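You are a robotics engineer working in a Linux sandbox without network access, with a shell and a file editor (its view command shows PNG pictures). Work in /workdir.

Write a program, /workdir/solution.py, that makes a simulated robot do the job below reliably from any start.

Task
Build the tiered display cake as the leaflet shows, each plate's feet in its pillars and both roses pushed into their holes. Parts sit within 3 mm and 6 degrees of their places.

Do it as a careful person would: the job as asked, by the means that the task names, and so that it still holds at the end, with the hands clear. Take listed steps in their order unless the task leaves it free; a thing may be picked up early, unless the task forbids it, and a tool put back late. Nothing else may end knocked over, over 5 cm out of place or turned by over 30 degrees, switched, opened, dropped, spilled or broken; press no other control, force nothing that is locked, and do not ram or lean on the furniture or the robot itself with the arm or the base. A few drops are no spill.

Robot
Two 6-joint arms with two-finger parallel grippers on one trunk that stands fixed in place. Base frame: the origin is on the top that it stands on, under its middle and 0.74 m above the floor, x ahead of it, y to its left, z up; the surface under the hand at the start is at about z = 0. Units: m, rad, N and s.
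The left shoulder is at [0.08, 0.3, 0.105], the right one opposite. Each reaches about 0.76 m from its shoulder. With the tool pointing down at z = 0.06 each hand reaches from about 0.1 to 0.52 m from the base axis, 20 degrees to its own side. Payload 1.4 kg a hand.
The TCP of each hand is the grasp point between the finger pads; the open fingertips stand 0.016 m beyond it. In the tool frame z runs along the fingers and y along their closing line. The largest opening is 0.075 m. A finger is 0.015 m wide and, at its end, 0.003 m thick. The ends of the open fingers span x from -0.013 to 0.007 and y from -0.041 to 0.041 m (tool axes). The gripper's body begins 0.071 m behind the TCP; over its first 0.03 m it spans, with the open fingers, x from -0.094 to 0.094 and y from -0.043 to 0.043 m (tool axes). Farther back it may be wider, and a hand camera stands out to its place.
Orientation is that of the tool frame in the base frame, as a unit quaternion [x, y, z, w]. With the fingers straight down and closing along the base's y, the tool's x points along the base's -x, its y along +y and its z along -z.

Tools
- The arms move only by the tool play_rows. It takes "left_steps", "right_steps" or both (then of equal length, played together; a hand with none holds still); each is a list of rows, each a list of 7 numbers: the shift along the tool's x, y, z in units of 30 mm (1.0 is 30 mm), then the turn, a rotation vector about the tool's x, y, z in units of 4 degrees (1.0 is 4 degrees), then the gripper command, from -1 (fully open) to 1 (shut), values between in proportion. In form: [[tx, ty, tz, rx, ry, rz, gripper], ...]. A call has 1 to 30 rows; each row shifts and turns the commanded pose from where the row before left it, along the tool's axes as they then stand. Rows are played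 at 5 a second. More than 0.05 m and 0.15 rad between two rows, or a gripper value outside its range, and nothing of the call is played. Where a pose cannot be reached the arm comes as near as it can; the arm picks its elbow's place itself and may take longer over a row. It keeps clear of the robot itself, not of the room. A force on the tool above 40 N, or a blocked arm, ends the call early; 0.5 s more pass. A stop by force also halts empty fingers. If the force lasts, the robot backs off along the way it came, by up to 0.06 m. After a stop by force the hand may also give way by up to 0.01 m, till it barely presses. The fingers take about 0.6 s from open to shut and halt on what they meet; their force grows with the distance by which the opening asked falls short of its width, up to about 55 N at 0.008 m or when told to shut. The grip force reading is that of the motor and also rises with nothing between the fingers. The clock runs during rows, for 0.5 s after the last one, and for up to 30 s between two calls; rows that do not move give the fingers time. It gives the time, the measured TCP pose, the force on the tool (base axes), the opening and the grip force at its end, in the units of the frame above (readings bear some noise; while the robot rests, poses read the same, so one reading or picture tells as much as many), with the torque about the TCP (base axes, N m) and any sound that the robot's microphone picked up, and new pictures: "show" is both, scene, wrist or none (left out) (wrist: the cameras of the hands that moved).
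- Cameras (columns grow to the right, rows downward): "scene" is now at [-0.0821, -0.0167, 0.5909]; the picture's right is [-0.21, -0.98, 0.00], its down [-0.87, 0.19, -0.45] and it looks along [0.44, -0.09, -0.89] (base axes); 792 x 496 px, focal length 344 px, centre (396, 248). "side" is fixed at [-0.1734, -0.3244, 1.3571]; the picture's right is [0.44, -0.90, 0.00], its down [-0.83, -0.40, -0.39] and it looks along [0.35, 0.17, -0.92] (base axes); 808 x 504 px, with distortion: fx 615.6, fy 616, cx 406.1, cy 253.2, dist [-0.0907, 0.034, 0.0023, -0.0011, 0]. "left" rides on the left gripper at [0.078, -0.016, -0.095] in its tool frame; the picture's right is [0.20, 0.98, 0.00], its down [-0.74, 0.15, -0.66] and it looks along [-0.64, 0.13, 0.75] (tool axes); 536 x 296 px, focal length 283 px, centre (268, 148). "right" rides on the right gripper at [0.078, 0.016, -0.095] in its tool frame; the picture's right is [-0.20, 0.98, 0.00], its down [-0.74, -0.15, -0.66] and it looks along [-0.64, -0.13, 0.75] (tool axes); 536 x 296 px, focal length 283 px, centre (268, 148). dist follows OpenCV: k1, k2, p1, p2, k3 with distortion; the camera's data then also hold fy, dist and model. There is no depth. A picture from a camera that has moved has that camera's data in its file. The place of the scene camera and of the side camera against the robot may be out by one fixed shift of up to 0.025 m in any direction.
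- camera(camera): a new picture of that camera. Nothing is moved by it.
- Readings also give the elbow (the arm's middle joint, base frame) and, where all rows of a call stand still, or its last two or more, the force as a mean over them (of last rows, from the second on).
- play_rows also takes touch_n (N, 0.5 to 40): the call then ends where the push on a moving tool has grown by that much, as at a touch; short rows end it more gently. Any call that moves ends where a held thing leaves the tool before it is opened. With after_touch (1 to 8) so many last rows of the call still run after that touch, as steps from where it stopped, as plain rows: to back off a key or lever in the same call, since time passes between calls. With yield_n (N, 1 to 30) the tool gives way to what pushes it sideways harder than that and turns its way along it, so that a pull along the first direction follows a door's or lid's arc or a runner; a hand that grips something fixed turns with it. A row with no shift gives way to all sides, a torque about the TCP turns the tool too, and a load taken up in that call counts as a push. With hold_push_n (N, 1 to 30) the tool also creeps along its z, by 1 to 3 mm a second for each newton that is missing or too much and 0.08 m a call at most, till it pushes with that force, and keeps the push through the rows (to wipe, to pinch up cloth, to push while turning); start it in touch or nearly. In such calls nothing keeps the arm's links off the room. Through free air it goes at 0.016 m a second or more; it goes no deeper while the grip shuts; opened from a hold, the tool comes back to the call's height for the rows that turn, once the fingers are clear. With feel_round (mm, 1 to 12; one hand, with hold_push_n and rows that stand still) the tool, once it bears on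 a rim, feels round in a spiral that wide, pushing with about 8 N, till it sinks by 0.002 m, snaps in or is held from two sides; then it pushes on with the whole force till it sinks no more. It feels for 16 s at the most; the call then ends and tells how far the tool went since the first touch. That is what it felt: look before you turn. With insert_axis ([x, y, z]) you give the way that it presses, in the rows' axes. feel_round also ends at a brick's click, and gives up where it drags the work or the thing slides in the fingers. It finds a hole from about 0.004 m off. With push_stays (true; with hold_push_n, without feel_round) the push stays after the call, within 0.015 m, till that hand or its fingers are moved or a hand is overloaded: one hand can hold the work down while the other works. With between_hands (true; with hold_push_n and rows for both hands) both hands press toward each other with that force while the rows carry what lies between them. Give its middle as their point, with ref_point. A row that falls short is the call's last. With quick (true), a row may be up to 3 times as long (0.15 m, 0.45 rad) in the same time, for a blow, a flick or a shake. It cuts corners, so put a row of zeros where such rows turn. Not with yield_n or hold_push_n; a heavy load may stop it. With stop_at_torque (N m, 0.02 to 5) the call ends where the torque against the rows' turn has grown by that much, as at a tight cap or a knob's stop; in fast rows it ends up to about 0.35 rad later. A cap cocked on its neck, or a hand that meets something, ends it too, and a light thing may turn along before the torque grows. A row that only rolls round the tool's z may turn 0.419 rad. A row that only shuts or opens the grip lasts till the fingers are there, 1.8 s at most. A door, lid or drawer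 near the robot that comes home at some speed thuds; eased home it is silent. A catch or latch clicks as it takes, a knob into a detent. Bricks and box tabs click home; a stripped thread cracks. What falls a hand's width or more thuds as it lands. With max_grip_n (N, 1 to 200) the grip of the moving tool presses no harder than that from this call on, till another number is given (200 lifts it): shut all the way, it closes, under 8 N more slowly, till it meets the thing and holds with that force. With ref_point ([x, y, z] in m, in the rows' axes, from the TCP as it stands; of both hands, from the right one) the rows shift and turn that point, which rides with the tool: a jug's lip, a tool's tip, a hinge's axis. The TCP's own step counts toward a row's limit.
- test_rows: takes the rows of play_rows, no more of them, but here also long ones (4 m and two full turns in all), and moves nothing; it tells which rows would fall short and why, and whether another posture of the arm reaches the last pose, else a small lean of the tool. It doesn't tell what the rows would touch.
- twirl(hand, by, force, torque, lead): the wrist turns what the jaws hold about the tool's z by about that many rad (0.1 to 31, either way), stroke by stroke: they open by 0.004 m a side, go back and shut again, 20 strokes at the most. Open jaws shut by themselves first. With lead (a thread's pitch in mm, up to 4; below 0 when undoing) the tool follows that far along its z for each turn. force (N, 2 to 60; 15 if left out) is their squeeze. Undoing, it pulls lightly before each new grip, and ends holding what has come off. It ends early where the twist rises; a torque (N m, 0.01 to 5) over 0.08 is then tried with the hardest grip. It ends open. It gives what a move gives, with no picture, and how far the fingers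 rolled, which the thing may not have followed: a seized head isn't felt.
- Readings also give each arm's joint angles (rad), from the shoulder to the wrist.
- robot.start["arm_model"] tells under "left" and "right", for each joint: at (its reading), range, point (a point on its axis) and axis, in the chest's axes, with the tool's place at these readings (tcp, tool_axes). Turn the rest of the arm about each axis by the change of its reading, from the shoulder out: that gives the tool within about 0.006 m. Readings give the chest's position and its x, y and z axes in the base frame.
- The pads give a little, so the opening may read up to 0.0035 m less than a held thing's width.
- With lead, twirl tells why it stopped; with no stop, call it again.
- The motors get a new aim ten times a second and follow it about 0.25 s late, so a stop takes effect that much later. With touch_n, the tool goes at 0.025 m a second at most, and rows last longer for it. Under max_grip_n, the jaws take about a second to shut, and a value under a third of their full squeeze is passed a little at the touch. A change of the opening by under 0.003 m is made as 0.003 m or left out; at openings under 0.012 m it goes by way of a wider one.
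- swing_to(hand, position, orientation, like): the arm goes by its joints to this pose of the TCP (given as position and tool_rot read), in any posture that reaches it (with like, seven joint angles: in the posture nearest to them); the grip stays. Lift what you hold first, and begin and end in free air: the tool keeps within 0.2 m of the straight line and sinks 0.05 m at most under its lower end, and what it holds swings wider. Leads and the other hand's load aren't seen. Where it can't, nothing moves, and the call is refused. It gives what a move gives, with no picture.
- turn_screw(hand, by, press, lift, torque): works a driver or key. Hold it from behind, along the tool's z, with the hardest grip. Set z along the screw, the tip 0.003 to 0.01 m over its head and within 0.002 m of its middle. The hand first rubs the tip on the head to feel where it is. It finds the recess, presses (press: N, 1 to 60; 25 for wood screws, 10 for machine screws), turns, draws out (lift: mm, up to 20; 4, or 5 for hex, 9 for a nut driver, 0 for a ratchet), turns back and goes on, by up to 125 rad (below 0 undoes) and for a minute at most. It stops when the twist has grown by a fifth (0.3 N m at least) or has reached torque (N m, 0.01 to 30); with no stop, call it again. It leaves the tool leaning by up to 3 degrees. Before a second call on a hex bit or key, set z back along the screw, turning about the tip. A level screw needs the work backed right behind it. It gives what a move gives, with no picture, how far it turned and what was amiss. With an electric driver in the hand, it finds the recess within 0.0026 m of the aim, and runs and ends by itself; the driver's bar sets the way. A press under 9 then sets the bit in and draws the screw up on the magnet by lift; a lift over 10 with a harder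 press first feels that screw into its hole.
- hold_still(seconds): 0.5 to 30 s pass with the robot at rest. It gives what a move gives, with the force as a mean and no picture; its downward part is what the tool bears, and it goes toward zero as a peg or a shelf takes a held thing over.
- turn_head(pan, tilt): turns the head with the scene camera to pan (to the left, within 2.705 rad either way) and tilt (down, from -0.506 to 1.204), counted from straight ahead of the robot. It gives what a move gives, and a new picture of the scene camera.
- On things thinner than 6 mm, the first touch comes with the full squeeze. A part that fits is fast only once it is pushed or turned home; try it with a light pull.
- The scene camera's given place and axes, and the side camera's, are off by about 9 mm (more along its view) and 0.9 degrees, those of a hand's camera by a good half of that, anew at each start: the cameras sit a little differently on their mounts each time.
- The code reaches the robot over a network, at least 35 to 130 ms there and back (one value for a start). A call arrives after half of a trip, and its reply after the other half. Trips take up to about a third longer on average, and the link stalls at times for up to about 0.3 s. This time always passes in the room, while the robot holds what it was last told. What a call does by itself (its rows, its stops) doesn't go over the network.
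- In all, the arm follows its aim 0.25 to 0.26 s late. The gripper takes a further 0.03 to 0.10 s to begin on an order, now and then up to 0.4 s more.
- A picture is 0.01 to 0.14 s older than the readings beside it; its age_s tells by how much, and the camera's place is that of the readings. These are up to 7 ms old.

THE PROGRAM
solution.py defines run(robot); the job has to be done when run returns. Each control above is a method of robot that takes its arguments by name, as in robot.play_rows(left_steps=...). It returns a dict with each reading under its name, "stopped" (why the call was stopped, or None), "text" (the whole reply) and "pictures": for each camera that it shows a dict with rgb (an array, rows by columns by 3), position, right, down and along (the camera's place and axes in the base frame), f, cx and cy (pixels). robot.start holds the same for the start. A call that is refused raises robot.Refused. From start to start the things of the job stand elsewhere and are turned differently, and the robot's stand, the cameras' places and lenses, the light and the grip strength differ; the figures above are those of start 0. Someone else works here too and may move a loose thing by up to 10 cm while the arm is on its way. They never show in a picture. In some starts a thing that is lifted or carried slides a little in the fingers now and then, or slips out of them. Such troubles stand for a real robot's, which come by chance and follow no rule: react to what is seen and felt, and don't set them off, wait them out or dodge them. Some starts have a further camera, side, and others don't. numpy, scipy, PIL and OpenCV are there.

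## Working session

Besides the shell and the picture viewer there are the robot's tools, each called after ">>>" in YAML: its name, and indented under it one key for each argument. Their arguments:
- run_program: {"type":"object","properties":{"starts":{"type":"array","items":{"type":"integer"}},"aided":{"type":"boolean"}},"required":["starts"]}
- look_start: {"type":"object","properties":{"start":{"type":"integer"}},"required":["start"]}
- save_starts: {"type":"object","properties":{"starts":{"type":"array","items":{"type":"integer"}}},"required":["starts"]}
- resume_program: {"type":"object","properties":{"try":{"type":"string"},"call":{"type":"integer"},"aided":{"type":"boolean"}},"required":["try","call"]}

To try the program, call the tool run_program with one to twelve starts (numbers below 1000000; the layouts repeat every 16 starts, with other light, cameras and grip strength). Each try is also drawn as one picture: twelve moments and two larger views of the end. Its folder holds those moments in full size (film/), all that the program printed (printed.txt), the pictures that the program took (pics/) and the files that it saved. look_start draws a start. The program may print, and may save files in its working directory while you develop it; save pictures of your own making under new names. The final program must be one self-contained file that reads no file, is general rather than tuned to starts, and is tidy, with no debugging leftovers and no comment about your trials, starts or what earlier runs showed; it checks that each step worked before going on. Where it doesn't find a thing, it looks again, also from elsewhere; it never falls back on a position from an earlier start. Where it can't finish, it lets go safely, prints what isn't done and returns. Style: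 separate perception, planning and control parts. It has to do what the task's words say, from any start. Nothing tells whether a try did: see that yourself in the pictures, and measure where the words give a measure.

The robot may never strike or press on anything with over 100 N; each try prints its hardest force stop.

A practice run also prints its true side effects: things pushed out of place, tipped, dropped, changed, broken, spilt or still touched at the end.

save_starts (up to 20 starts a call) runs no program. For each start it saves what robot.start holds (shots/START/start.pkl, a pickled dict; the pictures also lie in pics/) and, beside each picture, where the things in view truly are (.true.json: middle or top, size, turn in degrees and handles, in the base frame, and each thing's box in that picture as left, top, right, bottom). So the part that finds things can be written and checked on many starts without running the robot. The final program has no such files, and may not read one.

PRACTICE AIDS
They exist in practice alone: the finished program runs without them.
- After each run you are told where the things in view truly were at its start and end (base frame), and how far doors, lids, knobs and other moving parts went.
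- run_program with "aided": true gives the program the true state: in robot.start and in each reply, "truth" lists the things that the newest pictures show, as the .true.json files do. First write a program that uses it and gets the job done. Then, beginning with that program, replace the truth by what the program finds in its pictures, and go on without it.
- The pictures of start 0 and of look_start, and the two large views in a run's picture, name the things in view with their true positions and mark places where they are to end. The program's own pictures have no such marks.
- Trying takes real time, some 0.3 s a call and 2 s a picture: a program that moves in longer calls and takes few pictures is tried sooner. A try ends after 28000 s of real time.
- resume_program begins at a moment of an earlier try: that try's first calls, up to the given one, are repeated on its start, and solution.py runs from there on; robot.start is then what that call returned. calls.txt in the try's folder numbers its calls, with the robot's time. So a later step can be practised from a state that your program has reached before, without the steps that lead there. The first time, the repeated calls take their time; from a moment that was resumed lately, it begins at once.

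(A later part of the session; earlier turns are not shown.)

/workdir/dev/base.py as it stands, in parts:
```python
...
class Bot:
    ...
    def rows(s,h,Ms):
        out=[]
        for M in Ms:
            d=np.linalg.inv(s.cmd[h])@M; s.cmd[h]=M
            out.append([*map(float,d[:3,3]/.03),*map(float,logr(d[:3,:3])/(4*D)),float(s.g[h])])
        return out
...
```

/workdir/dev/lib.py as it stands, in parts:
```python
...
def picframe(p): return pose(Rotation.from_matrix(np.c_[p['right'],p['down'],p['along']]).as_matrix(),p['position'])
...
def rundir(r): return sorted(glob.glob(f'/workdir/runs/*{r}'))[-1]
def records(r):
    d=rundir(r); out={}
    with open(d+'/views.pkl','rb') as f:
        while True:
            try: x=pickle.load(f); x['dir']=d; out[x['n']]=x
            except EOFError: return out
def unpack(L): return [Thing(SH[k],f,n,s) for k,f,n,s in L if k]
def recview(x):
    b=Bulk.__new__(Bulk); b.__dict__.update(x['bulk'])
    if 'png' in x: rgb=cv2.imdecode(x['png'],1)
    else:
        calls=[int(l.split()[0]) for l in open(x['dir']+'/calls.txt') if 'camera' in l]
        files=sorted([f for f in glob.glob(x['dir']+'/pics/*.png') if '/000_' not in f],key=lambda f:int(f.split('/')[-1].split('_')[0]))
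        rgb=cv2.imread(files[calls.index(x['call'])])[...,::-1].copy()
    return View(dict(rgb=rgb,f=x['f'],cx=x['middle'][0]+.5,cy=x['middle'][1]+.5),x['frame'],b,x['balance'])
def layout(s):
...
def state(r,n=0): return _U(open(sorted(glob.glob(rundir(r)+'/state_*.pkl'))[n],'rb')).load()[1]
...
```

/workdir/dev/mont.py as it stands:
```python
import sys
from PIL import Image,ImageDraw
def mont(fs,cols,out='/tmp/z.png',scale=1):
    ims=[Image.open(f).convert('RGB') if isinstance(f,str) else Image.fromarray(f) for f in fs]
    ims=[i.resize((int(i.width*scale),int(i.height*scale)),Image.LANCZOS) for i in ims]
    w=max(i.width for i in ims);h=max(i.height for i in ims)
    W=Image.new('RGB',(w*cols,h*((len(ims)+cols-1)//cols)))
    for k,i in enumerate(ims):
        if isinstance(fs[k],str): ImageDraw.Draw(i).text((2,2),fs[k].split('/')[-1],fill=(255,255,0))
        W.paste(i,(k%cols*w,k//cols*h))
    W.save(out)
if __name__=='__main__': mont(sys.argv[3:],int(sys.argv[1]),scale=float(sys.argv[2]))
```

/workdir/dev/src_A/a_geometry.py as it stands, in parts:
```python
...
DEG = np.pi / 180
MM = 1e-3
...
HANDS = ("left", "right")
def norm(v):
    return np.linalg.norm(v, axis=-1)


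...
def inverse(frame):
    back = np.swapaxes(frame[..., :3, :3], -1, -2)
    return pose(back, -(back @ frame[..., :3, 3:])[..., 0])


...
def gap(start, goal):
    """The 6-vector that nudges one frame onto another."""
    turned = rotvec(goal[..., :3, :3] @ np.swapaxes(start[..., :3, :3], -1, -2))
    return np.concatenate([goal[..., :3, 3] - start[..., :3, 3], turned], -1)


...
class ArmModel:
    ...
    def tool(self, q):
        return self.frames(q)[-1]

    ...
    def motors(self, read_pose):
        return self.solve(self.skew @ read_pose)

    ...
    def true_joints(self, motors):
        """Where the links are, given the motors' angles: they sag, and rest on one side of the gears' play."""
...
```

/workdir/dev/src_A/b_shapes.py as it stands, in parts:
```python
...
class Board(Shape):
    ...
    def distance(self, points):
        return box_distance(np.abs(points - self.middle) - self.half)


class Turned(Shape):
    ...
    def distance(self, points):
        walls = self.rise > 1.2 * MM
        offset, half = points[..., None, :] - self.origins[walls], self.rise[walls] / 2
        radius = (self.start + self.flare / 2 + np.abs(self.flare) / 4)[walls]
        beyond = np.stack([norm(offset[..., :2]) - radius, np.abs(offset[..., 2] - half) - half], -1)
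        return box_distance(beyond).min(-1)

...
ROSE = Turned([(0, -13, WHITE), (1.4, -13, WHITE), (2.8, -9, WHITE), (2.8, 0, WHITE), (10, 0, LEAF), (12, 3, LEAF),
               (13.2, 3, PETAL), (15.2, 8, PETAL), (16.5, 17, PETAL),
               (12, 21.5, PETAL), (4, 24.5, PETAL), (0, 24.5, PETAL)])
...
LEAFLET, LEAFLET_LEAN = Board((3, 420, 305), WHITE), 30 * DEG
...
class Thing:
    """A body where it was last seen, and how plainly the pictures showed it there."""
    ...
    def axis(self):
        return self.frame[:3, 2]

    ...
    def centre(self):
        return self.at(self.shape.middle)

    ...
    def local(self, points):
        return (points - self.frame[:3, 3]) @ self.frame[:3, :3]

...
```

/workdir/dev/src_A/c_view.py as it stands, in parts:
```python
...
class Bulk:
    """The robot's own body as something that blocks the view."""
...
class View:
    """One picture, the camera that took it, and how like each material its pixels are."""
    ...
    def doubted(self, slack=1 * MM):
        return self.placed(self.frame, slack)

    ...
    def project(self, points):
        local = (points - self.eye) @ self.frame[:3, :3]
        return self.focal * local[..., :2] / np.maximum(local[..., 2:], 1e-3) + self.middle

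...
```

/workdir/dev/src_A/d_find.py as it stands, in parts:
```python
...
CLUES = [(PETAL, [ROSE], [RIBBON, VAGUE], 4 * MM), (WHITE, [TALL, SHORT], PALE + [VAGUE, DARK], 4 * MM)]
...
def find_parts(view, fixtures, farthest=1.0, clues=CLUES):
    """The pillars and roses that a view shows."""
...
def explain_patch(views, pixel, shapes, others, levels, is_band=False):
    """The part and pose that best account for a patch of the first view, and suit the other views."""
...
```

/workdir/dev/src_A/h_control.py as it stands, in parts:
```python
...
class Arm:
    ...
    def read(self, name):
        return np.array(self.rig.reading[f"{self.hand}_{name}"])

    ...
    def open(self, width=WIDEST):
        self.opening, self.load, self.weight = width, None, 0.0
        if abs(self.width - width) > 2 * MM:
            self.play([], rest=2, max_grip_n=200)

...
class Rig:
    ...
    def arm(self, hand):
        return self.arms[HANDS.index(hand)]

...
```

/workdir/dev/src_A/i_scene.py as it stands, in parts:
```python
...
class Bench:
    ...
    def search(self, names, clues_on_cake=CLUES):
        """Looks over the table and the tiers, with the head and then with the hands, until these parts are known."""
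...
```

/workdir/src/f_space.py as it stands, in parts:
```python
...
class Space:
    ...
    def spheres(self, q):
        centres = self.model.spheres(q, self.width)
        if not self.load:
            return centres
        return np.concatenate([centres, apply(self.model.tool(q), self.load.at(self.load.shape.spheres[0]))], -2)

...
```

```bash
cd /workdir && cat runs/038_start44/printed.txt; cat runs/038_start46/printed.txt | head -20; ls /tmp/*.py; grep -h "located <.*rose" runs/03[679]*/log.txt | cut -c1-200 | head -70
```

```text
pink rose: cannot convert float NaN to integer
red rose: two pictures of it do not agree
red rose: it is no longer where it was
red rose: two pictures of it do not agree
red rose: two pictures of it do not agree
red rose: it is no longer where it was
red rose: it is no longer where it was
red rose: no hand can take it where it lies
red rose: the pictures do not show how it lies in the hand
red rose: the pictures do not show how it lies in the hand
red rose: the pictures do not show how it lies in the hand
red rose: the pictures do not show how it lies in the hand
red rose: the top tier is not seen where it was
Giving up: the red rose could not be put in place. Not in place: red rose.
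pink rose: it is no longer where it was
pink rose: it does not go into its seat
Traceback (most recent call last):
  File "solution.py", line 2311, in run
    fitting.carry_out()
    ~~~~~~~~~~~~~~~~~^^
  File "solution.py", line 2017, in carry_out
    return self.check()
           ~~~~~~~~~~^^
  File "solution.py", line 2287, in check
    placed = replace(self.last_known, frame=seated_pose(self.last_known, self.seat))
                                            ~~~~~~~~~~~^^^^^^^^^^^^^^^^^^^^^^^^^^^^
  File "solution.py", line 1377, in seated_pose
    if part.shape in STANDS:
       ^^^^^^^^^^
AttributeError: 'NoneType' object has no attribute 'shape'
/tmp/a.py
/tmp/b.py
/tmp/c1.py
/tmp/c2.py
/tmp/e.py
/tmp/e1.py
/tmp/e10.py
/tmp/e11.py
/tmp/e12.py
/tmp/e2.py
/tmp/e3.py
/tmp/e4.py
/tmp/e5.py
/tmp/e6.py
/tmp/e7.py
/tmp/e8.py
/tmp/e9.py
/tmp/g.py
/tmp/l.py
/tmp/leaf.py
/tmp/o1.py
/tmp/o2.py
/tmp/p.py
/tmp/r.py
/tmp/r1.py
/tmp/r2.py
/tmp/r3.py
/tmp/r4.py
/tmp/t.py
/tmp/t1.py
/tmp/t10.py
/tmp/t2.py
/tmp/t3.py
/tmp/t4.py
/tmp/t5.py
/tmp/t6.py
/tmp/t7.py
/tmp/t8.py
/tmp/t9.py
c70 located <pink rose [ 0.4713 -0.0356  0.0194] tilt 0.0 az -156 s 0.69> <pink rose [ 0.4706 -0.0362  0.02  ] tilt 0.8 az 31 s 0.69> TRUE pink sugar rose [0.467, -0.037, 0.019] tilt 0 yaw 66.0  #31 #
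c571 located <red rose [0.4415 0.168  0.0188] tilt 0.0 az 94 s 0.62> <red rose [0.4409 0.1679 0.0194] tilt 0.1 az 8 s 0.60> TRUE red sugar rose [0.439, 0.167, 0.019] tilt 0 yaw 26.0  #158 #159
c70 located <pink rose [ 0.2483 -0.0074  0.0125] tilt 54.3 az -124 s 0.60> <pink rose [ 0.2482 -0.0075  0.0129] tilt 54.8 az -124 s 0.61> TRUE pink sugar rose [0.248, -0.008, 0.013] tilt 54 yaw 30.0  
c636 located <red rose [0.157  0.1786 0.0186] tilt 0.0 az -106 s 0.61> <red rose [0.1541 0.185  0.0194] tilt 178.5 az -89 s 0.47> TRUE red sugar rose [0.153, 0.184, 0.019] tilt 180 yaw 87.0  #165 #166
c75 located <pink rose [0.2005 0.17   0.0194] tilt 0.0 az 163 s 0.72> <pink rose [0.2004 0.1699 0.0196] tilt 0.7 az 78 s 0.70> TRUE pink sugar rose [0.202, 0.17, 0.019] tilt 0 yaw -132.0  #31 #32
c656 located <red rose [0.4066 0.0606 0.0124] tilt 54.0 az 150 s 0.42> <red rose [0.397  0.0653 0.0189] tilt 0.3 az 36 s 0.51> TRUE red sugar rose [0.397, 0.065, 0.019] tilt 0 yaw -177.0  #164 #165
c74 located <pink rose [0.4209 0.1665 0.0192] tilt 0.0 az -175 s 0.84> <pink rose [0.4217 0.1664 0.019 ] tilt 0.6 az 6 s 0.66> TRUE pink sugar rose [0.42, 0.166, 0.019] tilt 0 yaw 85.0  #32 #33
c625 located <red rose [0.1758 0.1601 0.0191] tilt 0.0 az -110 s 0.73> <red rose [0.1758 0.1603 0.0189] tilt 0.2 az -62 s 0.64> TRUE red sugar rose [0.175, 0.161, 0.019] tilt 0 yaw 126.0  #163 #164
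c69 located <pink rose [0.4195 0.3273 0.0194] tilt 0.0 az -113 s 0.74> <pink rose [0.4191 0.3273 0.0186] tilt 0.3 az 33 s 0.68> TRUE pink sugar rose [0.419, 0.328, 0.019] tilt 0 yaw -34.0  #31 #32
c597 located <red rose [0.1343 0.0023 0.0192] tilt 0.0 az -146 s 0.76> <red rose [0.1335 0.0024 0.0193] tilt 1.3 az -2 s 0.59> TRUE red sugar rose [0.134, 0.002, 0.019] tilt 0 yaw -139.0  #155 #156
c72 located <pink rose [0.2128 0.0739 0.0186] tilt 0.0 az 180 s 0.56> <pink rose [0.2079 0.0732 0.0198] tilt 177.9 az 2 s 0.51> TRUE pink sugar rose [0.207, 0.074, 0.019] tilt 180 yaw -172.0  #31 #32
c641 located <red rose [0.4221 0.1651 0.0123] tilt 54.0 az 152 s 0.42> <red rose [0.413  0.1696 0.0193] tilt 1.0 az 51 s 0.54> TRUE red sugar rose [0.412, 0.169, 0.019] tilt 0 yaw -172.0  #161 #162
c79 located <pink rose [0.1954 0.2122 0.0192] tilt 0.1 az -137 s 0.77> <pink rose [0.1961 0.2129 0.0173] tilt 0.1 az 62 s 0.66> TRUE pink sugar rose [0.197, 0.212, 0.019] tilt 0 yaw -26.0  #35 #36
c655 located <red rose [ 0.4832 -0.2298  0.0189] tilt 0.0 az 138 s 0.53> <red rose [ 0.4828 -0.2296  0.0183] tilt 0.2 az 109 s 0.51> TRUE red sugar rose [0.482, -0.23, 0.019] tilt 0 yaw 84.0  #169 #17
c72 located <pink rose [0.4151 0.1858 0.0141] tilt 55.3 az 152 s 0.74> <pink rose [0.4151 0.1861 0.0138] tilt 56.0 az 152 s 0.69> TRUE pink sugar rose [0.416, 0.187, 0.013] tilt 53 yaw 114.0  #31 #32
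c81 located <pink rose [0.415  0.1868 0.0136] tilt 55.8 az 150 s 0.69> <pink rose [0.4148 0.1866 0.0141] tilt 56.5 az 151 s 0.69> TRUE pink sugar rose [0.416, 0.187, 0.013] tilt 53 yaw 114.0  #35 #36
c641 located <red rose [0.411  0.2619 0.019 ] tilt 0.0 az 80 s 0.44> <red rose [0.4105 0.2618 0.019 ] tilt 1.5 az 41 s 0.55> TRUE red sugar rose [0.41, 0.263, 0.019] tilt 0 yaw -169.0  #172 #173
c73 located <pink rose [ 0.4725 -0.0352  0.0197] tilt 0.1 az -63 s 0.72> <pink rose [ 0.4717 -0.0354  0.0196] tilt 0.5 az -51 s 0.65> None  #31 #32
c607 located <red rose [0.4416 0.1679 0.019 ] tilt 0.0 az 92 s 0.43> <red rose [0.4412 0.1681 0.0191] tilt 0.4 az 19 s 0.55> None  #161 #162
c73 located <pink rose [0.1766 0.0721 0.0196] tilt 0.0 az 147 s 0.76> <pink rose [0.1766 0.0722 0.0198] tilt 0.8 az 73 s 0.65> None  #31 #32
c652 located <red rose [0.4282 0.1047 0.0196] tilt 0.1 az -106 s 0.79> <red rose [0.4283 0.1052 0.0184] tilt 0.2 az -130 s 0.64> None  #162 #163
c103 located <pink rose [ 0.4913 -0.2278  0.0195] tilt 0.1 az -179 s 0.83> <pink rose [ 0.4914 -0.2275  0.0195] tilt 0.1 az -25 s 0.77> None  #44 #45
c634 located <red rose [ 0.135  -0.0889  0.0194] tilt 0.1 az 119 s 0.77> <red rose [ 0.1358 -0.0885  0.0194] tilt 0.2 az 131 s 0.60> None  #172 #173
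c71 located <pink rose [0.4342 0.0978 0.0193] tilt 0.0 az 122 s 0.77> <pink rose [0.4344 0.0968 0.0184] tilt 0.7 az 67 s 0.73> None  #31 #32
c591 located <red rose [0.2003 0.1522 0.0194] tilt 0.0 az -162 s 0.74> <red rose [0.1999 0.1518 0.0204] tilt 0.1 az -88 s 0.71> None  #163 #164
c72 located <pink rose [ 0.2499 -0.0087  0.012 ] tilt 54.0 az -139 s 0.72> <pink rose [ 0.2483 -0.0077  0.0135] tilt 54.8 az -120 s 0.69> None  #31 #32
c583 located <red rose [0.1919 0.2524 0.0192] tilt 0.1 az -66 s 0.71> <red rose [0.1918 0.2526 0.019 ] tilt 0.2 az -118 s 0.62> None  #155 #156
c74 located <pink rose [0.2031 0.2391 0.0188] tilt 0.0 az -119 s 0.75> <pink rose [0.2036 0.2381 0.0188] tilt 0.9 az 125 s 0.73> None  #31 #32
c632 located <red rose [ 0.4741 -0.4108  0.0189] tilt 0.0 az -127 s 0.75> <red rose [ 0.4744 -0.4105  0.0182] tilt 0.3 az -32 s 0.57> None  #171 #172
c71 located <pink rose [0.1997 0.1694 0.0194] tilt 0.0 az -173 s 0.74> <pink rose [0.2002 0.1699 0.0186] tilt 0.1 az -92 s 0.68> None  #31 #32
c606 located <red rose [0.3957 0.0654 0.0188] tilt 0.0 az 126 s 0.45> <red rose [0.396  0.0649 0.0181] tilt 0.2 az 88 s 0.58> None  #165 #166
c71 located <pink rose [0.2474 0.4587 0.0192] tilt 0.0 az 97 s 0.56> <pink rose [0.2469 0.4588 0.0196] tilt 0.8 az 11 s 0.59> None  #31 #32
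c604 located <red rose [0.406  0.268  0.0131] tilt 56.5 az 177 s 0.73> <red rose [0.4058 0.2679 0.0127] tilt 57.3 az 177 s 0.66> None  #173 #174
c75 located <pink rose [0.4019 0.314  0.0196] tilt 0.1 az -78 s 0.76> <pink rose [0.4017 0.3141 0.0188] tilt 0.3 az -36 s 0.62> None  #32 #33
c706 located <red rose [0.4225 0.2422 0.0194] tilt 0.0 az -49 s 0.79> <red rose [0.4227 0.2425 0.0187] tilt 0.1 az -105 s 0.70> None  #178 #179
c100 located <pink rose [0.4096 0.1175 0.0191] tilt 0.0 az -104 s 0.75> <pink rose [0.41   0.1178 0.0187] tilt 0.7 az -94 s 0.67> None  #44 #45
c637 located <red rose [ 0.517  -0.3049  0.0191] tilt 0.0 az -138 s 0.80> <red rose [ 0.517  -0.3049  0.0192] tilt 0.6 az -50 s 0.66> None  #177 #178
c70 located <pink rose [0.4213 0.1654 0.0196] tilt 0.1 az 47 s 0.73> <pink rose [0.4211 0.1654 0.0194] tilt 1.4 az 42 s 0.69> None  #31 #32
c578 located <red rose [0.1759 0.1597 0.0195] tilt 0.1 az -109 s 0.74> <red rose [0.1756 0.16   0.0191] tilt 0.3 az -69 s 0.65> None  #157 #158
c72 located <pink rose [0.4194 0.3268 0.0196] tilt 0.0 az -106 s 0.64> <pink rose [0.4191 0.3269 0.0187] tilt 0.1 az 10 s 0.64> None  #31 #32
c596 located <red rose [0.1344 0.0011 0.019 ] tilt 0.1 az 143 s 0.74> <red rose [0.1334 0.0014 0.019 ] tilt 0.2 az -67 s 0.62> None  #154 #155
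c75 located <pink rose [0.2037 0.0763 0.0302] tilt 178.6 az 123 s 0.67> <pink rose [0.2077 0.0746 0.0187] tilt 177.1 az 175 s 0.57> TRUE pink sugar rose [0.207, 0.074, 0.019] tilt 180 yaw -172.0  #32 
c72 located <pink rose [0.1959 0.2124 0.0192] tilt 0.0 az 70 s 0.85> <pink rose [0.1964 0.2127 0.0194] tilt 1.2 az 47 s 0.75> TRUE pink sugar rose [0.197, 0.212, 0.019] tilt 0 yaw -26.0  #31 #32
c630 located <red rose [ 0.4828 -0.2309  0.0193] tilt 0.1 az -86 s 0.79> <red rose [ 0.483  -0.2306  0.019 ] tilt 0.2 az -23 s 0.64> TRUE red sugar rose [0.482, -0.23, 0.019] tilt 0 yaw 84.0  #161 #16
```

```bash
cd /workdir && cat > /tmp/collect.py <<'EOF'
exec(open('/workdir/dev/lib.py').read())
import os
out=[]
for d in sorted(glob.glob('/workdir/runs/0[23]*_start*')):
    if not os.path.exists(d+'/views.pkl'): continue
    try: R=records(d.split('/')[-1])
    except Exception as e: print(d,e); continue
    L=[x for x in R.values() if x['tag']=='located' and x['things'] and x['things'][0][0]=='ROSE' and 'png' in x]
    for a,b in zip(L[::2],L[1::2]):
        if b['n']!=a['n']+1: continue
        s=unpack(a['things'])[0]; T=[t for t in (b['truth'] or []) if 'rose' in t['name'] and norm(s.centre-t['centre'])<0.03]
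        out.append((d.split('/')[-1],a,b,T[0] if T else None))
print(len(out),sum(o[3] is not None for o in out), Counter(o[3]['tilt'] for o in out if o[3]))
pickle.dump(out,open('/tmp/roses.pkl','wb'))
EOF
python3 /tmp/collect.py; ls runs/038_start44/pics | grep png | tail -60 | tr '\n' ' '
```

```text
42 30 Counter({0: 26, 3: 2, 84: 1, 180: 1})
606_right.png 613_right.png 614_left.png 620_right.png 621_left.png 623_right.png 628_scene.png 647_left.png 649_left.png 653_left.png 660_left.png 663_left.png 666_left.png 668_left.png 670_left.png 681_right.png 688_left.png 693_right.png 696_right.png 699_right.png 702_left.png 704_right.png 708_right.png 713_right.png 717_right.png 720_right.png 726_right.png 730_right.png 732_right.png 736_left.png 739_left.png 750_right.png 766_right.png 768_left.png 770_left.png 779_right.png 781_left.png 783_left.png 786_right.png 788_left.png 790_left.png 797_right.png 799_left.png 801_left.png 811_right.png 816_left.png 821_left.png 833_left.png 835_right.png 837_right.png 840_left.png 842_right.png 844_right.png 848_right.png 849_left.png 866_right.png 869_left.png 871_left.png 873_scene.png 875_left.png 
```

```bash
cd /workdir && ls -la runs/03[4-9]*/views.pkl | awk '{print $5,$9}'; ls runs/036_start20; df -h . | tail -1; cat /tmp/g.py | head -40; cat /tmp/l.py | head -30
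```

```text
39583795 runs/034_start17/views.pkl
38446976 runs/034_start19/views.pkl
3719391 runs/035_start29/views.pkl
39161008 runs/036_start22/views.pkl
40410444 runs/036_start26/views.pkl
38048879 runs/036_start27/views.pkl
36892519 runs/037_start32/views.pkl
40152856 runs/037_start33/views.pkl
38791214 runs/037_start35/views.pkl
38267465 runs/037_start38/views.pkl
40204594 runs/037_start41/views.pkl
36463228 runs/037_start42/views.pkl
27575127 runs/039_start44/views.pkl
42535283 runs/039_start46/views.pkl
calls.txt
film.png
log.txt
printed.txt
solution.py
state_0066.pkl
state_0109.pkl
state_0140.pkl
state_0175.pkl
state_0224.pkl
state_0278.pkl
state_0366.pkl
state_0405.pkl
state_0503.pkl
state_0542.pkl
state_0579.pkl
state_0623.pkl
trace.txt
/dev/vda        252G  3.1G   79G   4% /
exec(open('/workdir/dev/lib.py').read())
b=state('039_start44',5); B=b.tiers[BOTTOM].frame; M=B@shift(UP*(BOTTOM.top+TALL.top)); T=M@shift(UP*(MIDDLE.top+SHORT.top))
st=[Thing(MIDDLE,M),Thing(TOP,T)]
for f in sorted(glob.glob('/workdir/runs/038_start44/pics/[678]*t.json')):
    n,h=f.split('/')[-1][:-5].split('_')
    if int(n)<660: continue
    A=b.rig.arm(h).model; mount=b.calibration.mounts[HANDS.index(h)]
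    q=A.true_joints(A.motors(picframe(json.load(open(f)))@inverse(mount))); out=''
    for d in (0,.04) if n=='750' else (0,):
        t=A.tool(q); qq=A.solve(shift(-d*unit(UP-t[:3,2]))@t); s=A.spheres(qq,.05); g=np.min([x.shape.distance(x.local(s)) for x in st],0)-A.radii
        out+=' gap %.0f group %d #%d'%(g.min()*1e3,A.group[g.argmin()],g.argmin())
    print(n,h,np.degrees(q).round(),t[:3,3],out)
import json,glob
for s in range(16):
    seen={}
    for f in glob.glob(f'shots/{s}/pics/*.true.json'):
        for t in json.load(open(f))['things']:
            seen[(t['name'],tuple(t['centre']))]=t
    print('---',s,len(seen))
    for k in sorted(seen):
        t=seen[k]; print('  ',t['name'],t['centre'],t['size'],t['yaw'],t['tilt'],t['foot_top_z'],{a:b for a,b in t.items() if a not in('name','centre','size','yaw','tilt','foot_top_z','box')} or '')
```

```bash
cd /workdir && cat > /tmp/ev.py <<'EOF'
exec(open('/workdir/dev/lib.py').read())
cases=pickle.load(open('/tmp/roses.pkl','rb'))
b=state('039_start44',5)
def picview(name):
    n,h=name.split('_'); j=json.load(open(f'/workdir/runs/038_start44/pics/{name}.json')); A=b.rig.arm(h).model; mount=b.calibration.mounts[HANDS.index(h)]
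    q=A.true_joints(A.motors(picframe(j)@inverse(mount))); j['rgb']=cv2.imread(f'/workdir/runs/038_start44/pics/{name}.png')[...,::-1].copy()
    return View(j,A.tool(q)@A.mount,Bulk([(A,q,0.075)]),b.rig.balances[h])
def tilt(t): return np.degrees(np.arccos(np.clip(t.axis[2],-1,1)))
rp,rb=resting_poses,resting_belief
def variant(tl,sig):
    global resting_poses,resting_belief
    resting_poses=lambda shape,spot,tilts=None: rp(shape,spot,tl)
    def resting_belief(thing, height=3 * MM):
        def belief(frame):
            moved = Thing(thing.shape, frame).centre - thing.centre
            turned = gap(thing.frame, frame)[3:]
            firm = np.r_[moved[2] / height, turned[:2] / (sig(tilt(thing)) * DEG)]
            return np.r_[moved[:2] / 0.01, turned[2] / 0.3, 2 * np.arcsinh(firm / 2)]
        return belief
if __name__=='__main__':
  for tl,sig in (((0,54,84,180),lambda t:1.5),((0,54,84,120,150,180),lambda t:1.5),((0,54,84,120,150,180),lambda t:6),((0,27,54,84,120,150,180),lambda t:1.5 if t<10 else 6)):
    variant(tl,sig); E=[]; t0=time.process_time()
    for run,a,c,T in cases:
        views=[recview(a).doubted(),recview(c).doubted()]; s=unpack(a['things'])[0]; others=unpack(a['others'])
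        r=explain_patch(views,views[0].project(s.centre),[ROSE],others,[0.0])
        E.append([norm(r.centre-(T['centre'] if T else s.centre))*1e3,abs(tilt(r)-(T['tilt'] if T else tilt(s)))])
    E=np.array(E); print(tl,sig(0),sig(90),'mean',E.mean(0),'worst',np.sort(E,0)[-3:].T.ravel(),'%.0fs'%(time.process_time()-t0))
    for p in (('693_right','696_right'),('699_right','702_left'),('704_right','708_right'),('717_right','720_right'),('730_right','732_right'),('736_left','739_left')):
        views=[picview(n).doubted() for n in p]; fx=list(b.furniture.values())
        f=[x for x in find_parts(views[0],fx,0.5,CLUES[:1]) if x.centre[0]>0.42]
        if not f: print('  ',p,'none'); continue
        r=explain_patch(views,views[0].project(f[0].centre),[ROSE],fx,[0.0]); print('  ',p,f[0].centre,round(tilt(f[0])),'->',r.centre,round(tilt(r)),round(np.degrees(np.arctan2(*r.axis[1::-1]))),r.scores)
EOF
python3 /tmp/ev.py
```

```text
(0, 54, 84, 180) 1.5 1.5 mean [3.835 0.552] worst [ 4.656 59.736 60.432  2.758  3.     3.   ] 10s
   ('693_right', '696_right') [0.486 0.133 0.019] 0 -> [0.482 0.144 0.017] 178 -23 [0.29  0.313]
   ('699_right', '702_left') [0.485 0.133 0.019] 0 -> [0.484 0.134 0.017] 0 19 [0.525 0.076]
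   ('704_right', '708_right') [0.49  0.144 0.012] 54 -> [0.488 0.146 0.011] 54 -121 [0.455 0.413]
   ('717_right', '720_right') [0.485 0.136 0.019] 0 -> [0.485 0.136 0.017] 0 80 [0.544 0.474]
   ('730_right', '732_right') [0.485 0.133 0.019] 0 -> [0.484 0.144 0.018] 170 -10 [0.409 0.402]
   ('736_left', '739_left') [0.486 0.135 0.019] 0 -> [0.484 0.142 0.018] 169 -6 [0.394 0.45 ]
(0, 54, 84, 120, 150, 180) 1.5 1.5 mean [3.835 0.552] worst [ 4.656 59.736 60.432  2.758  3.     3.   ] 16s
   ('693_right', '696_right') [0.486 0.133 0.019] 0 -> [0.486 0.141 0.019] 150 -45 [0.488 0.271]
   ('699_right', '702_left') [0.485 0.133 0.019] 0 -> [0.485 0.142 0.02 ] 154 -40 [0.529 0.337]
   ('704_right', '708_right') [0.479 0.139 0.019] 0 -> [0.488 0.146 0.011] 54 -121 [0.446 0.402]
   ('717_right', '720_right') [0.485 0.136 0.019] 0 -> [0.485 0.136 0.017] 0 80 [0.544 0.474]
   ('730_right', '732_right') [0.485 0.133 0.019] 0 -> [0.485 0.141 0.02 ] 156 -34 [0.518 0.418]
   ('736_left', '739_left') [0.486 0.135 0.019] 0 -> [0.484 0.142 0.018] 169 -6 [0.394 0.45 ]
(0, 54, 84, 120, 150, 180) 6 6 mean [3.907 2.288] worst [ 4.49  59.736 60.432  4.551  4.592  5.653] 15s
   ('693_right', '696_right') [0.484 0.134 0.031] 161 -> [0.484 0.143 0.019] 161 -32 [0.482 0.433]
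   ('699_right', '702_left') [0.484 0.134 0.032] 161 -> [0.485 0.143 0.019] 158 -35 [0.518 0.395]
   ('704_right', '708_right') [0.479 0.139 0.019] 0 -> [0.483 0.141 0.023] 159 -39 [0.499 0.541]
   ('717_right', '720_right') [0.485 0.136 0.019] 0 -> [0.484 0.138 0.026] 159 -40 [0.52 0.54]
   ('730_right', '732_right') [0.485 0.133 0.019] 1 -> [0.484 0.142 0.02 ] 160 -28 [0.541 0.553]
   ('736_left', '739_left') [0.486 0.135 0.019] 1 -> [0.484 0.141 0.02 ] 159 -22 [0.454 0.51 ]
(0, 27, 54, 84, 120, 150, 180) 1.5 6 mean [4.326 3.59 ] worst [ 5.406 59.736 60.432 25.48  25.508 26.118] 17s
   ('693_right', '696_right') [0.484 0.134 0.031] 161 -> [0.484 0.143 0.019] 161 -32 [0.482 0.433]
   ('699_right', '702_left') [0.484 0.135 0.03 ] 161 -> [0.485 0.143 0.019] 159 -33 [0.532 0.393]
   ('704_right', '708_right') [0.484 0.138 0.017] 27 -> [0.483 0.14  0.023] 159 -41 [0.479 0.525]
   ('717_right', '720_right') [0.488 0.134 0.017] 27 -> [0.485 0.136 0.017] 0 98 [0.546 0.467]
   ('730_right', '732_right') [0.485 0.133 0.019] 0 -> [0.484 0.141 0.02 ] 160 -29 [0.545 0.533]
   ('736_left', '739_left') [0.489 0.134 0.017] 27 -> [0.484 0.141 0.02 ] 161 -25 [0.491 0.546]
```

```bash
cd /workdir && cat /tmp/leaf.py; cat > /tmp/near.py <<'EOF'
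exec(open('/workdir/dev/lib.py').read())
import re
for run in sys.argv[1:]:
    d=rundir(run); b=state(run,0); lf=b.furniture.get(LEAFLET); rows=[]
    tl=layout(int(run.split('start')[1]))[0][LEAFLET]
    for l in open(d+'/trace.txt'):
        p=l.split(); A=b.rig.arm(p[1]).model
        q=np.array(re.search(r' q \[([^\]]+)\]',l)[1].split(),float)*DEG; s=A.spheres(q,float(p[-1])); g=lf.shape.distance(lf.local(s))-A.radii
        rows.append((round(g.min()*1e3),p[0],p[1][0],p[2],int(A.group[g.argmin()]),int(g.argmin())))
    print(run,(gap(tl.frame,lf.frame)*([1e3]*3+[57.3]*3)).round(1),sorted(rows)[:3])
EOF
python3 /tmp/near.py $(ls runs | grep -E "^03[79]_start")
```

```text
exec(open('/workdir/dev/lib.py').read())
import re,glob
for run in sys.argv[1:]:
    d='/workdir/runs/'+run
    line=[l for l in open(d+'/log.txt') if 'overview' in l][-1]
    m=re.findall(r'< \[([^\]]+)\] tilt (\S+) az (\S+)',line)[1]
    c=np.array(m[0].split(),float); f=pose(turn(2,float(m[2])*DEG)@turn(1,30*DEG),c)@shift(-LEAFLET.middle); L=Thing(LEAFLET,f)
    out=[]
    for l in open(d+'/trace.txt'):
        p=l.split(); q=np.array(re.search(r' q \[([^\]]+)\]',l)[1].split(),float)*DEG; M=ArmModel(p[1]); s=M.spheres(q,float(p[-1]))
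        g=LEAFLET.distance(L.local(s))-M.radii; out.append((g.min(),p[0],p[1],p[2],M.group[g.argmin()],s[g.argmin()].round(3)))
    print(run); [print('  ',round(o[0]*1e3,1),*o[1:]) for o in sorted(out,key=lambda o:o[0])[:3]]
037_start32 [ 4.6  0.1 -0.8  0.  -0.   1. ] [(5, 'c517', 'r', 'glide', 5, 39), (5, 'c518', 'r', 'settle', 5, 39), (5, 'c519', 'r', 'settle', 5, 42)]
037_start33 [ 3.7  0.6  0.9  0.  -0.   0.6] [(20, 'c469', 'r', 'glide', 3, 14), (28, 'c379', 'l', 'glide', 4, 30), (33, 'c346', 'r', 'glide', 5, 81)]
037_start34 [ 3.5 -1.3  1.9  0.  -0.   0.5] [(14, 'c395', 'r', 'glide', 5, 81), (24, 'c425', 'l', 'glide', 4, 30), (26, 'c481', 'l', 'glide', 5, 81)]
037_start35 [-1.2  0.9  0.5  0.  -0.  -0.4] [(6, 'c414', 'l', 'settle', 5, 57), (6, 'c415', 'l', 'settle', 5, 57), (6, 'c416', 'l', 'settle', 5, 57)]
037_start36 [ 2.5 -1.1  0.6  0.  -0.   0.6] [(20, 'c351', 'l', 'glide', 4, 30), (21, 'c317', 'r', 'glide', 5, 81), (31, 'c220', 'l', 'travel', 5, 39)]
037_start37 [ 0.3  0.5 -1.2  0.  -0.   1.3] [(16, 'c342', 'r', 'glide', 5, 81), (40, 'c427', 'r', 'glide', 5, 81), (40, 'c428', 'r', 'settle', 5, 81)]
037_start38 [ 0.8 -0.1 -1.7  0.1 -0.   1. ] [(32, 'c339', 'r', 'glide', 5, 81), (37, 'c146', 'l', 'travel', 4, 37), (44, 'c395', 'l', 'glide', 5, 63)]
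037_start39 [ 1.9 -4.1  0.6  0.  -0.   1.6] [(4, 'c246', 'l', 'glide', 5, 57), (4, 'c247', 'l', 'settle', 5, 57), (4, 'c248', 'l', 'settle', 5, 57)]
037_start40 [ 2.7  2.6 -0.6  0.1 -0.   0.7] [(-9, 'c403', 'l', 'glide', 4, 30), (8, 'c446', 'l', 'glide', 4, 17), (9, 'c416', 'l', 'settle', 4, 17)]
037_start41 [ 2.8  1.2 -0.5  0.1 -0.   1. ] [(4, 'c372', 'l', 'travel', 5, 57), (9, 'c375', 'l', 'glide', 5, 57), (10, 'c317', 'r', 'settle', 5, 81)]
037_start42 [ 3.6 -0.7  1.6  0.  -0.   0.2] [(14, 'c154', 'l', 'settle', 5, 57), (18, 'c153', 'l', 'glide', 5, 57), (19, 'c155', 'l', 'grip', 5, 57)]
037_start43 [ 1.2 -3.1  0.5  0.  -0.  -0.1] [(8, 'c482', 'l', 'settle', 5, 81), (10, 'c480', 'l', 'glide', 5, 81), (10, 'c481', 'l', 'settle', 5, 81)]
039_start44 [ 2.7  2.3  1.   0.1 -0.   0. ] [(64, 'c248', 'r', 'travel', 5, 63), (68, 'c263', 'r', 'settle', 5, 62), (68, 'c264', 'r', 'settle', 5, 62)]
039_start46 [ 2.3 -1.5 -0.9  0.  -0.   0.3] [(11, 'c344', 'r', 'glide', 5, 81), (18, 'c502', 'r', 'grip', 3, 14), (21, 'c499', 'r', 'glide', 3, 14)]
```

```bash
cd /workdir && (timeout 570 python3 dev/plantest.py "*" 0 1 2 3 4 5 6 7 > /tmp/pt_a0.txt & timeout 570 python3 dev/plantest.py "*" 8 9 10 11 12 13 14 15 > /tmp/pt_b0.txt; wait); cat /tmp/pt_a0.txt /tmp/pt_b0.txt | wc -l; grep -c FAIL /tmp/pt_?0.txt; head -14 /tmp/pt_a0.txt
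```

```text
208
/tmp/pt_a0.txt:0
/tmp/pt_b0.txt:0
layout 0 -0.15
  pink rose    [ 0.467 -0.037] pick right 2.0 lean 20 | seat right 1.3 lean 20 1.1s
  tall pillar  [0.188 0.064] pick right 0.1 lean 30 | seat right 0.0 lean 30 1.5s
  tall pillar  [0.113 0.194] pick right 1.3 lean 30 | seat right 0.0 lean 30 0.7s
  tall pillar  [0.445 0.234] pick left 0.2 lean 40 | seat left 0.0 lean 40 1.0s
  tall pillar  [0.214 0.11 ] pick left 0.1 lean 30 | seat left 0.0 lean 30 1.6s
  middle cake  [ 0.29 -0.4 ] pick right 7.2 lean 87 az 10 b 90 | over 4.2 at [0.34 0.17 0.14] yy -1.0 zz -0.5 b 90 | seat left 0.0 lean 90 4.9s
  short pillar [ 0.136 -0.097] pick right 0.2 lean 21 | seat right 0.0 lean 70 0.8s
  short pillar [0.217 0.174] pick left 0.5 lean 1 | seat left 0.0 lean 90 0.9s
  short pillar [ 0.495 -0.13 ] pick right 3.0 lean 16 | seat right 0.0 lean 80 0.6s
  short pillar [0.412 0.027] pick left 0.1 lean 9 | seat left 0.0 lean 100 0.7s
  top cake tie [ 0.455 -0.405] pick right 2.4 lean 87 az 36 b 90 | seat right 0.1 lean 87 2.7s
  red rose     [0.439 0.167] pick right 3.6 lean 40 | seat right 2.6 lean 40 1.0s
layout 1 -0.15
```

```bash
cd /workdir && grep -H -i -E "slip|ended early|left the" runs/*/printed.txt | cut -c1-220 | head -40; ls runs | wc -l; grep -H -E "!!" runs/0[23]*/log.txt | cut -c1-200 | head -40
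```

```text
runs/022_start3/printed.txt:tall pillar: the left arm's move ended early: out of reach
runs/024_start1/printed.txt:short pillar: the left arm's move ended early: stopped in row 6 (left hand): the held thing left the tool; the commanded pose is now the measured one
runs/024_start1/printed.txt:short pillar: the left arm's move ended early: stopped in row 8 (left hand): the held thing left the tool; the commanded pose is now the measured one
runs/025_start12/printed.txt:short pillar: the left arm's move ended early: out of reach
runs/025_start12/printed.txt:short pillar: the left arm's move ended early: out of reach
runs/028_start2/printed.txt:tall pillar: the right arm's move ended early: out of reach
runs/028_start2/printed.txt:tall pillar: the right arm's move ended early: out of reach
runs/028_start2/printed.txt:tall pillar: the right arm's move ended early: out of reach
runs/028_start2/printed.txt:tall pillar: the right arm's move ended early: out of reach
runs/028_start2/printed.txt:tall pillar: the right arm's move ended early: out of reach
runs/028_start2/printed.txt:tall pillar: the right arm's move ended early: out of reach
runs/028_start2/printed.txt:tall pillar: the right arm's move ended early: out of reach
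runs/028_start2/printed.txt:tall pillar: the right arm's move ended early: out of reach
runs/028_start2/printed.txt:tall pillar: the right arm's move ended early: out of reach
runs/028_start2/printed.txt:tall pillar: the right arm's move ended early: out of reach
runs/028_start2/printed.txt:tall pillar: the right arm's move ended early: out of reach
runs/030_start2/printed.txt:tall pillar: the left arm's move ended early: out of reach
runs/030_start2/printed.txt:tall pillar: the left arm's move ended early: out of reach
runs/030_start2/printed.txt:tall pillar: the left arm's move ended early: out of reach
runs/030_start2/printed.txt:tall pillar: the left arm's move ended early: out of reach
runs/030_start9/printed.txt:tall pillar: the right arm's move ended early: out of reach
runs/030_start9/printed.txt:tall pillar: the right arm's move ended early: out of reach
runs/030_start9/printed.txt:tall pillar: the right arm's move ended early: out of reach
runs/030_start9/printed.txt:tall pillar: the right arm's move ended early: out of reach
runs/030_start9/printed.txt:tall pillar: the right arm's move ended early: out of reach
runs/030_start9/printed.txt:tall pillar: the right arm's move ended early: out of reach
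runs/030_start9/printed.txt:tall pillar: the right arm's move ended early: out of reach
runs/034_start24/printed.txt:short pillar: the left arm's move ended early: stopped in row 3 (left hand): the force on the tool passed its limit at 62 N (the readings are from after the stop); the commanded pose is now t
runs/036_start30/printed.txt:middle tier: the left arm's move ended early: out of reach
runs/039_start44/printed.txt:pink rose: the right arm's move ended early: out of reach
runs/039_start44/printed.txt:middle tier: the right arm's move ended early: stopped in row 7 (right hand): the held thing left the tool; the commanded pose is now the measured one
91
runs/022_start3/log.txt:c118 !! play_rows None [left hand out of reach, approached as far as the arm can: row 9 (row 9: the arm would meet the other arm; short by 0.011 m and 0.017 rad)] 
runs/024_start1/log.txt:c406 !! play_rows stopped in row 6 (left hand): the held thing left the tool; the commanded pose is now the measured one [] 
runs/024_start1/log.txt:c498 !! play_rows stopped in row 8 (left hand): the held thing left the tool; the commanded pose is now the measured one [] 
runs/024_start7/log.txt:c465 !! play_rows None [right hand out of reach, approached as far as the arm can: row 20 (row 20: the arm would meet the other arm; short by 0.026 m and 0.035 rad)] 
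runs/025_start12/log.txt:c472 !! play_rows None [left hand out of reach, approached as far as the arm can: row 3 (row 3: the arm would meet the robot's body; short by 0.007 m and 0.0 rad)] 
runs/025_start12/log.txt:c488 !! play_rows None [left hand out of reach, approached as far as the arm can: row 2 (row 2: the arm would meet the robot's body; short by 0.004 m and 0.0 rad)] 
runs/028_start2/log.txt:c322 !! play_rows None [right hand out of reach, approached as far as the arm can: row 12 (row 12: the arm would meet the other arm; short by 0.019 m and 0.035 rad)] 
runs/028_start2/log.txt:c333 !! play_rows None [right hand out of reach, approached as far as the arm can: row 7 (row 7: the arm would meet the other arm; short by 0.005 m and 0.017 rad)] 
runs/028_start2/log.txt:c363 !! play_rows None [right hand out of reach, approached as far as the arm can: row 6 (row 6: the arm would meet the other arm; short by 0.02 m and 0.035 rad)] 
runs/028_start2/log.txt:c374 !! play_rows None [right hand out of reach, approached as far as the arm can: row 6 (row 6: the arm would meet the other arm; short by 0.009 m and 0.017 rad)] 
runs/028_start2/log.txt:c382 !! play_rows None [right hand out of reach, approached as far as the arm can: row 5 (row 5: the arm would meet the other arm; short by 0.013 m and 0.017 rad)] 
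runs/028_start2/log.txt:c392 !! play_rows None [right hand out of reach, approached as far as the arm can: row 6 (row 6: the arm would meet the other arm; short by 0.009 m and 0.017 rad)] 
runs/028_start2/log.txt:c404 !! play_rows None [right hand out of reach, approached as far as the arm can: row 15 (row 15: the arm would meet the other arm; short by 0.006 m and 0.035 rad)] 
runs/028_start2/log.txt:c409 !! play_rows None [right hand out of reach, approached as far as the arm can: row 11 (row 11: the arm would meet the other arm; short by 0.008 m and 0.07 rad)] 
runs/028_start2/log.txt:c420 !! play_rows None [right hand out of reach, approached as far as the arm can: row 14 (row 14: the arm would meet the other arm; short by 0.016 m and 0.122 rad)] 
runs/028_start2/log.txt:c432 !! play_rows None [right hand out of reach, approached as far as the arm can: row 7 (row 7: the arm would meet the other arm; short by 0.007 m and 0.017 rad)] 
runs/028_start2/log.txt:c438 !! play_rows None [right hand out of reach, approached as far as the arm can: row 9 (row 9: the arm would meet the other arm; short by 0.009 m and 0.052 rad)] 
runs/030_start2/log.txt:c288 !! play_rows None [left hand out of reach, approached as far as the arm can: row 1 (row 1: the arm would meet the robot's body; short by 0.007 m and 0.0 rad)] 
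runs/030_start2/log.txt:c306 !! play_rows None [left hand out of reach, approached as far as the arm can: row 1 (row 1: the arm would meet the robot's body; short by 0.004 m and 0.017 rad)] 
runs/030_start2/log.txt:c319 !! play_rows None [left hand out of reach, approached as far as the arm can: row 2 (row 2: the arm would meet the robot's body; short by 0.007 m and 0.0 rad)] 
runs/030_start2/log.txt:c354 !! play_rows None [left hand out of reach, approached as far as the arm can: row 3 (row 3: the arm would meet the robot's body; short by 0.004 m and 0.0 rad)] 
runs/030_start9/log.txt:c244 !! play_rows None [right hand out of reach, approached as far as the arm can: row 1 (row 1: the arm would meet the robot's body; short by 0.004 m and 0.017 rad)] 
runs/030_start9/log.txt:c355 !! play_rows None [right hand out of reach, approached as far as the arm can: row 3 (row 3: the arm would meet the robot's body; short by 0.006 m and 0.0 rad)] 
runs/030_start9/log.txt:c375 !! play_rows None [right hand out of reach, approached as far as the arm can: row 1 (row 1: the arm would meet the robot's body; short by 0.006 m and 0.017 rad)] 
runs/030_start9/log.txt:c393 !! play_rows None [right hand out of reach, approached as far as the arm can: row 3 (row 3: the arm would meet the robot's body; short by 0.004 m and 0.0 rad)] 
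runs/030_start9/log.txt:c414 !! play_rows None [right hand out of reach, approached as far as the arm can: row 1 (row 1: the arm would meet the robot's body; short by 0.003 m and 0.0 rad)] 
runs/030_start9/log.txt:c432 !! play_rows None [right hand out of reach, approached as far as the arm can: row 1 (row 1: the arm would meet the robot's body; short by 0.003 m and 0.0 rad)] 
runs/030_start9/log.txt:c459 !! play_rows None [right hand out of reach, approached as far as the arm can: row 3 (row 3: the arm would meet the robot's body; short by 0.004 m and 0.0 rad)] 
runs/032_start2/log.txt:c401 !! play_rows None [left hand out of reach, approached as far as the arm can: row 2 (row 2: the arm would meet the robot's body; short by 0.007 m and 0.0 rad)] 
runs/033_start2/log.txt:c286 !! play_rows None [left hand out of reach, approached as far as the arm can: row 1 (row 1: the arm would meet the robot's body; short by 0.003 m and 0.0 rad)] 
runs/033_start2/log.txt:c310 !! play_rows None [left hand out of reach, approached as far as the arm can: row 1 (row 1: the arm would meet the robot's body; short by 0.005 m and 0.0 rad)] 
runs/033_start2/log.txt:c376 !! play_rows None [left hand out of reach, approached as far as the arm can: row 25 (row 25: the arm would meet the other arm; short by 0.007 m and 0.0 rad)] 
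runs/034_start17/log.txt:c288 !! play_rows None [left hand out of reach, approached as far as the arm can: row 15 (row 15: the arm would meet the other arm; short by 0.021 m and 0.035 rad)] 
runs/034_start19/log.txt:c25 !! play_rows None [left hand out of reach, approached as far as the arm can: row 9 (row 9: joint 4 at its end (1 is at the shoulder); short by 0.004 m and 0.017 rad)] 
runs/034_start24/log.txt:c516 !! play_rows stopped in row 3 (left hand): the force on the tool passed its limit at 62 N (the readings are from after the stop); the commanded pose is now the measured o
runs/034_start29/log.txt:c695 !! play_rows None [heard: thud] 
runs/036_start20/log.txt:c309 !! play_rows None [left hand out of reach, approached as far as the arm can: row 24 (row 24: the arm would meet the other arm; short by 0.007 m and 0.0 rad)] 
runs/036_start28/log.txt:c318 !! play_rows None [left hand out of reach, approached as far as the arm can: row 24 (row 24: the arm would meet the other arm; short by 0.019 m and 0.017 rad)] 
runs/036_start30/log.txt:c363 !! play_rows None [left hand out of reach, approached as far as the arm can: row 5 (row 5: the arm would meet the other arm; short by 0.004 m and 0.0 rad)] 
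runs/037_start34/log.txt:c289 !! play_rows None [left hand out of reach, approached as far as the arm can: row 3 (row 3: the arm would meet the robot's body; short by 0.004 m and 0.0 rad)] 
```

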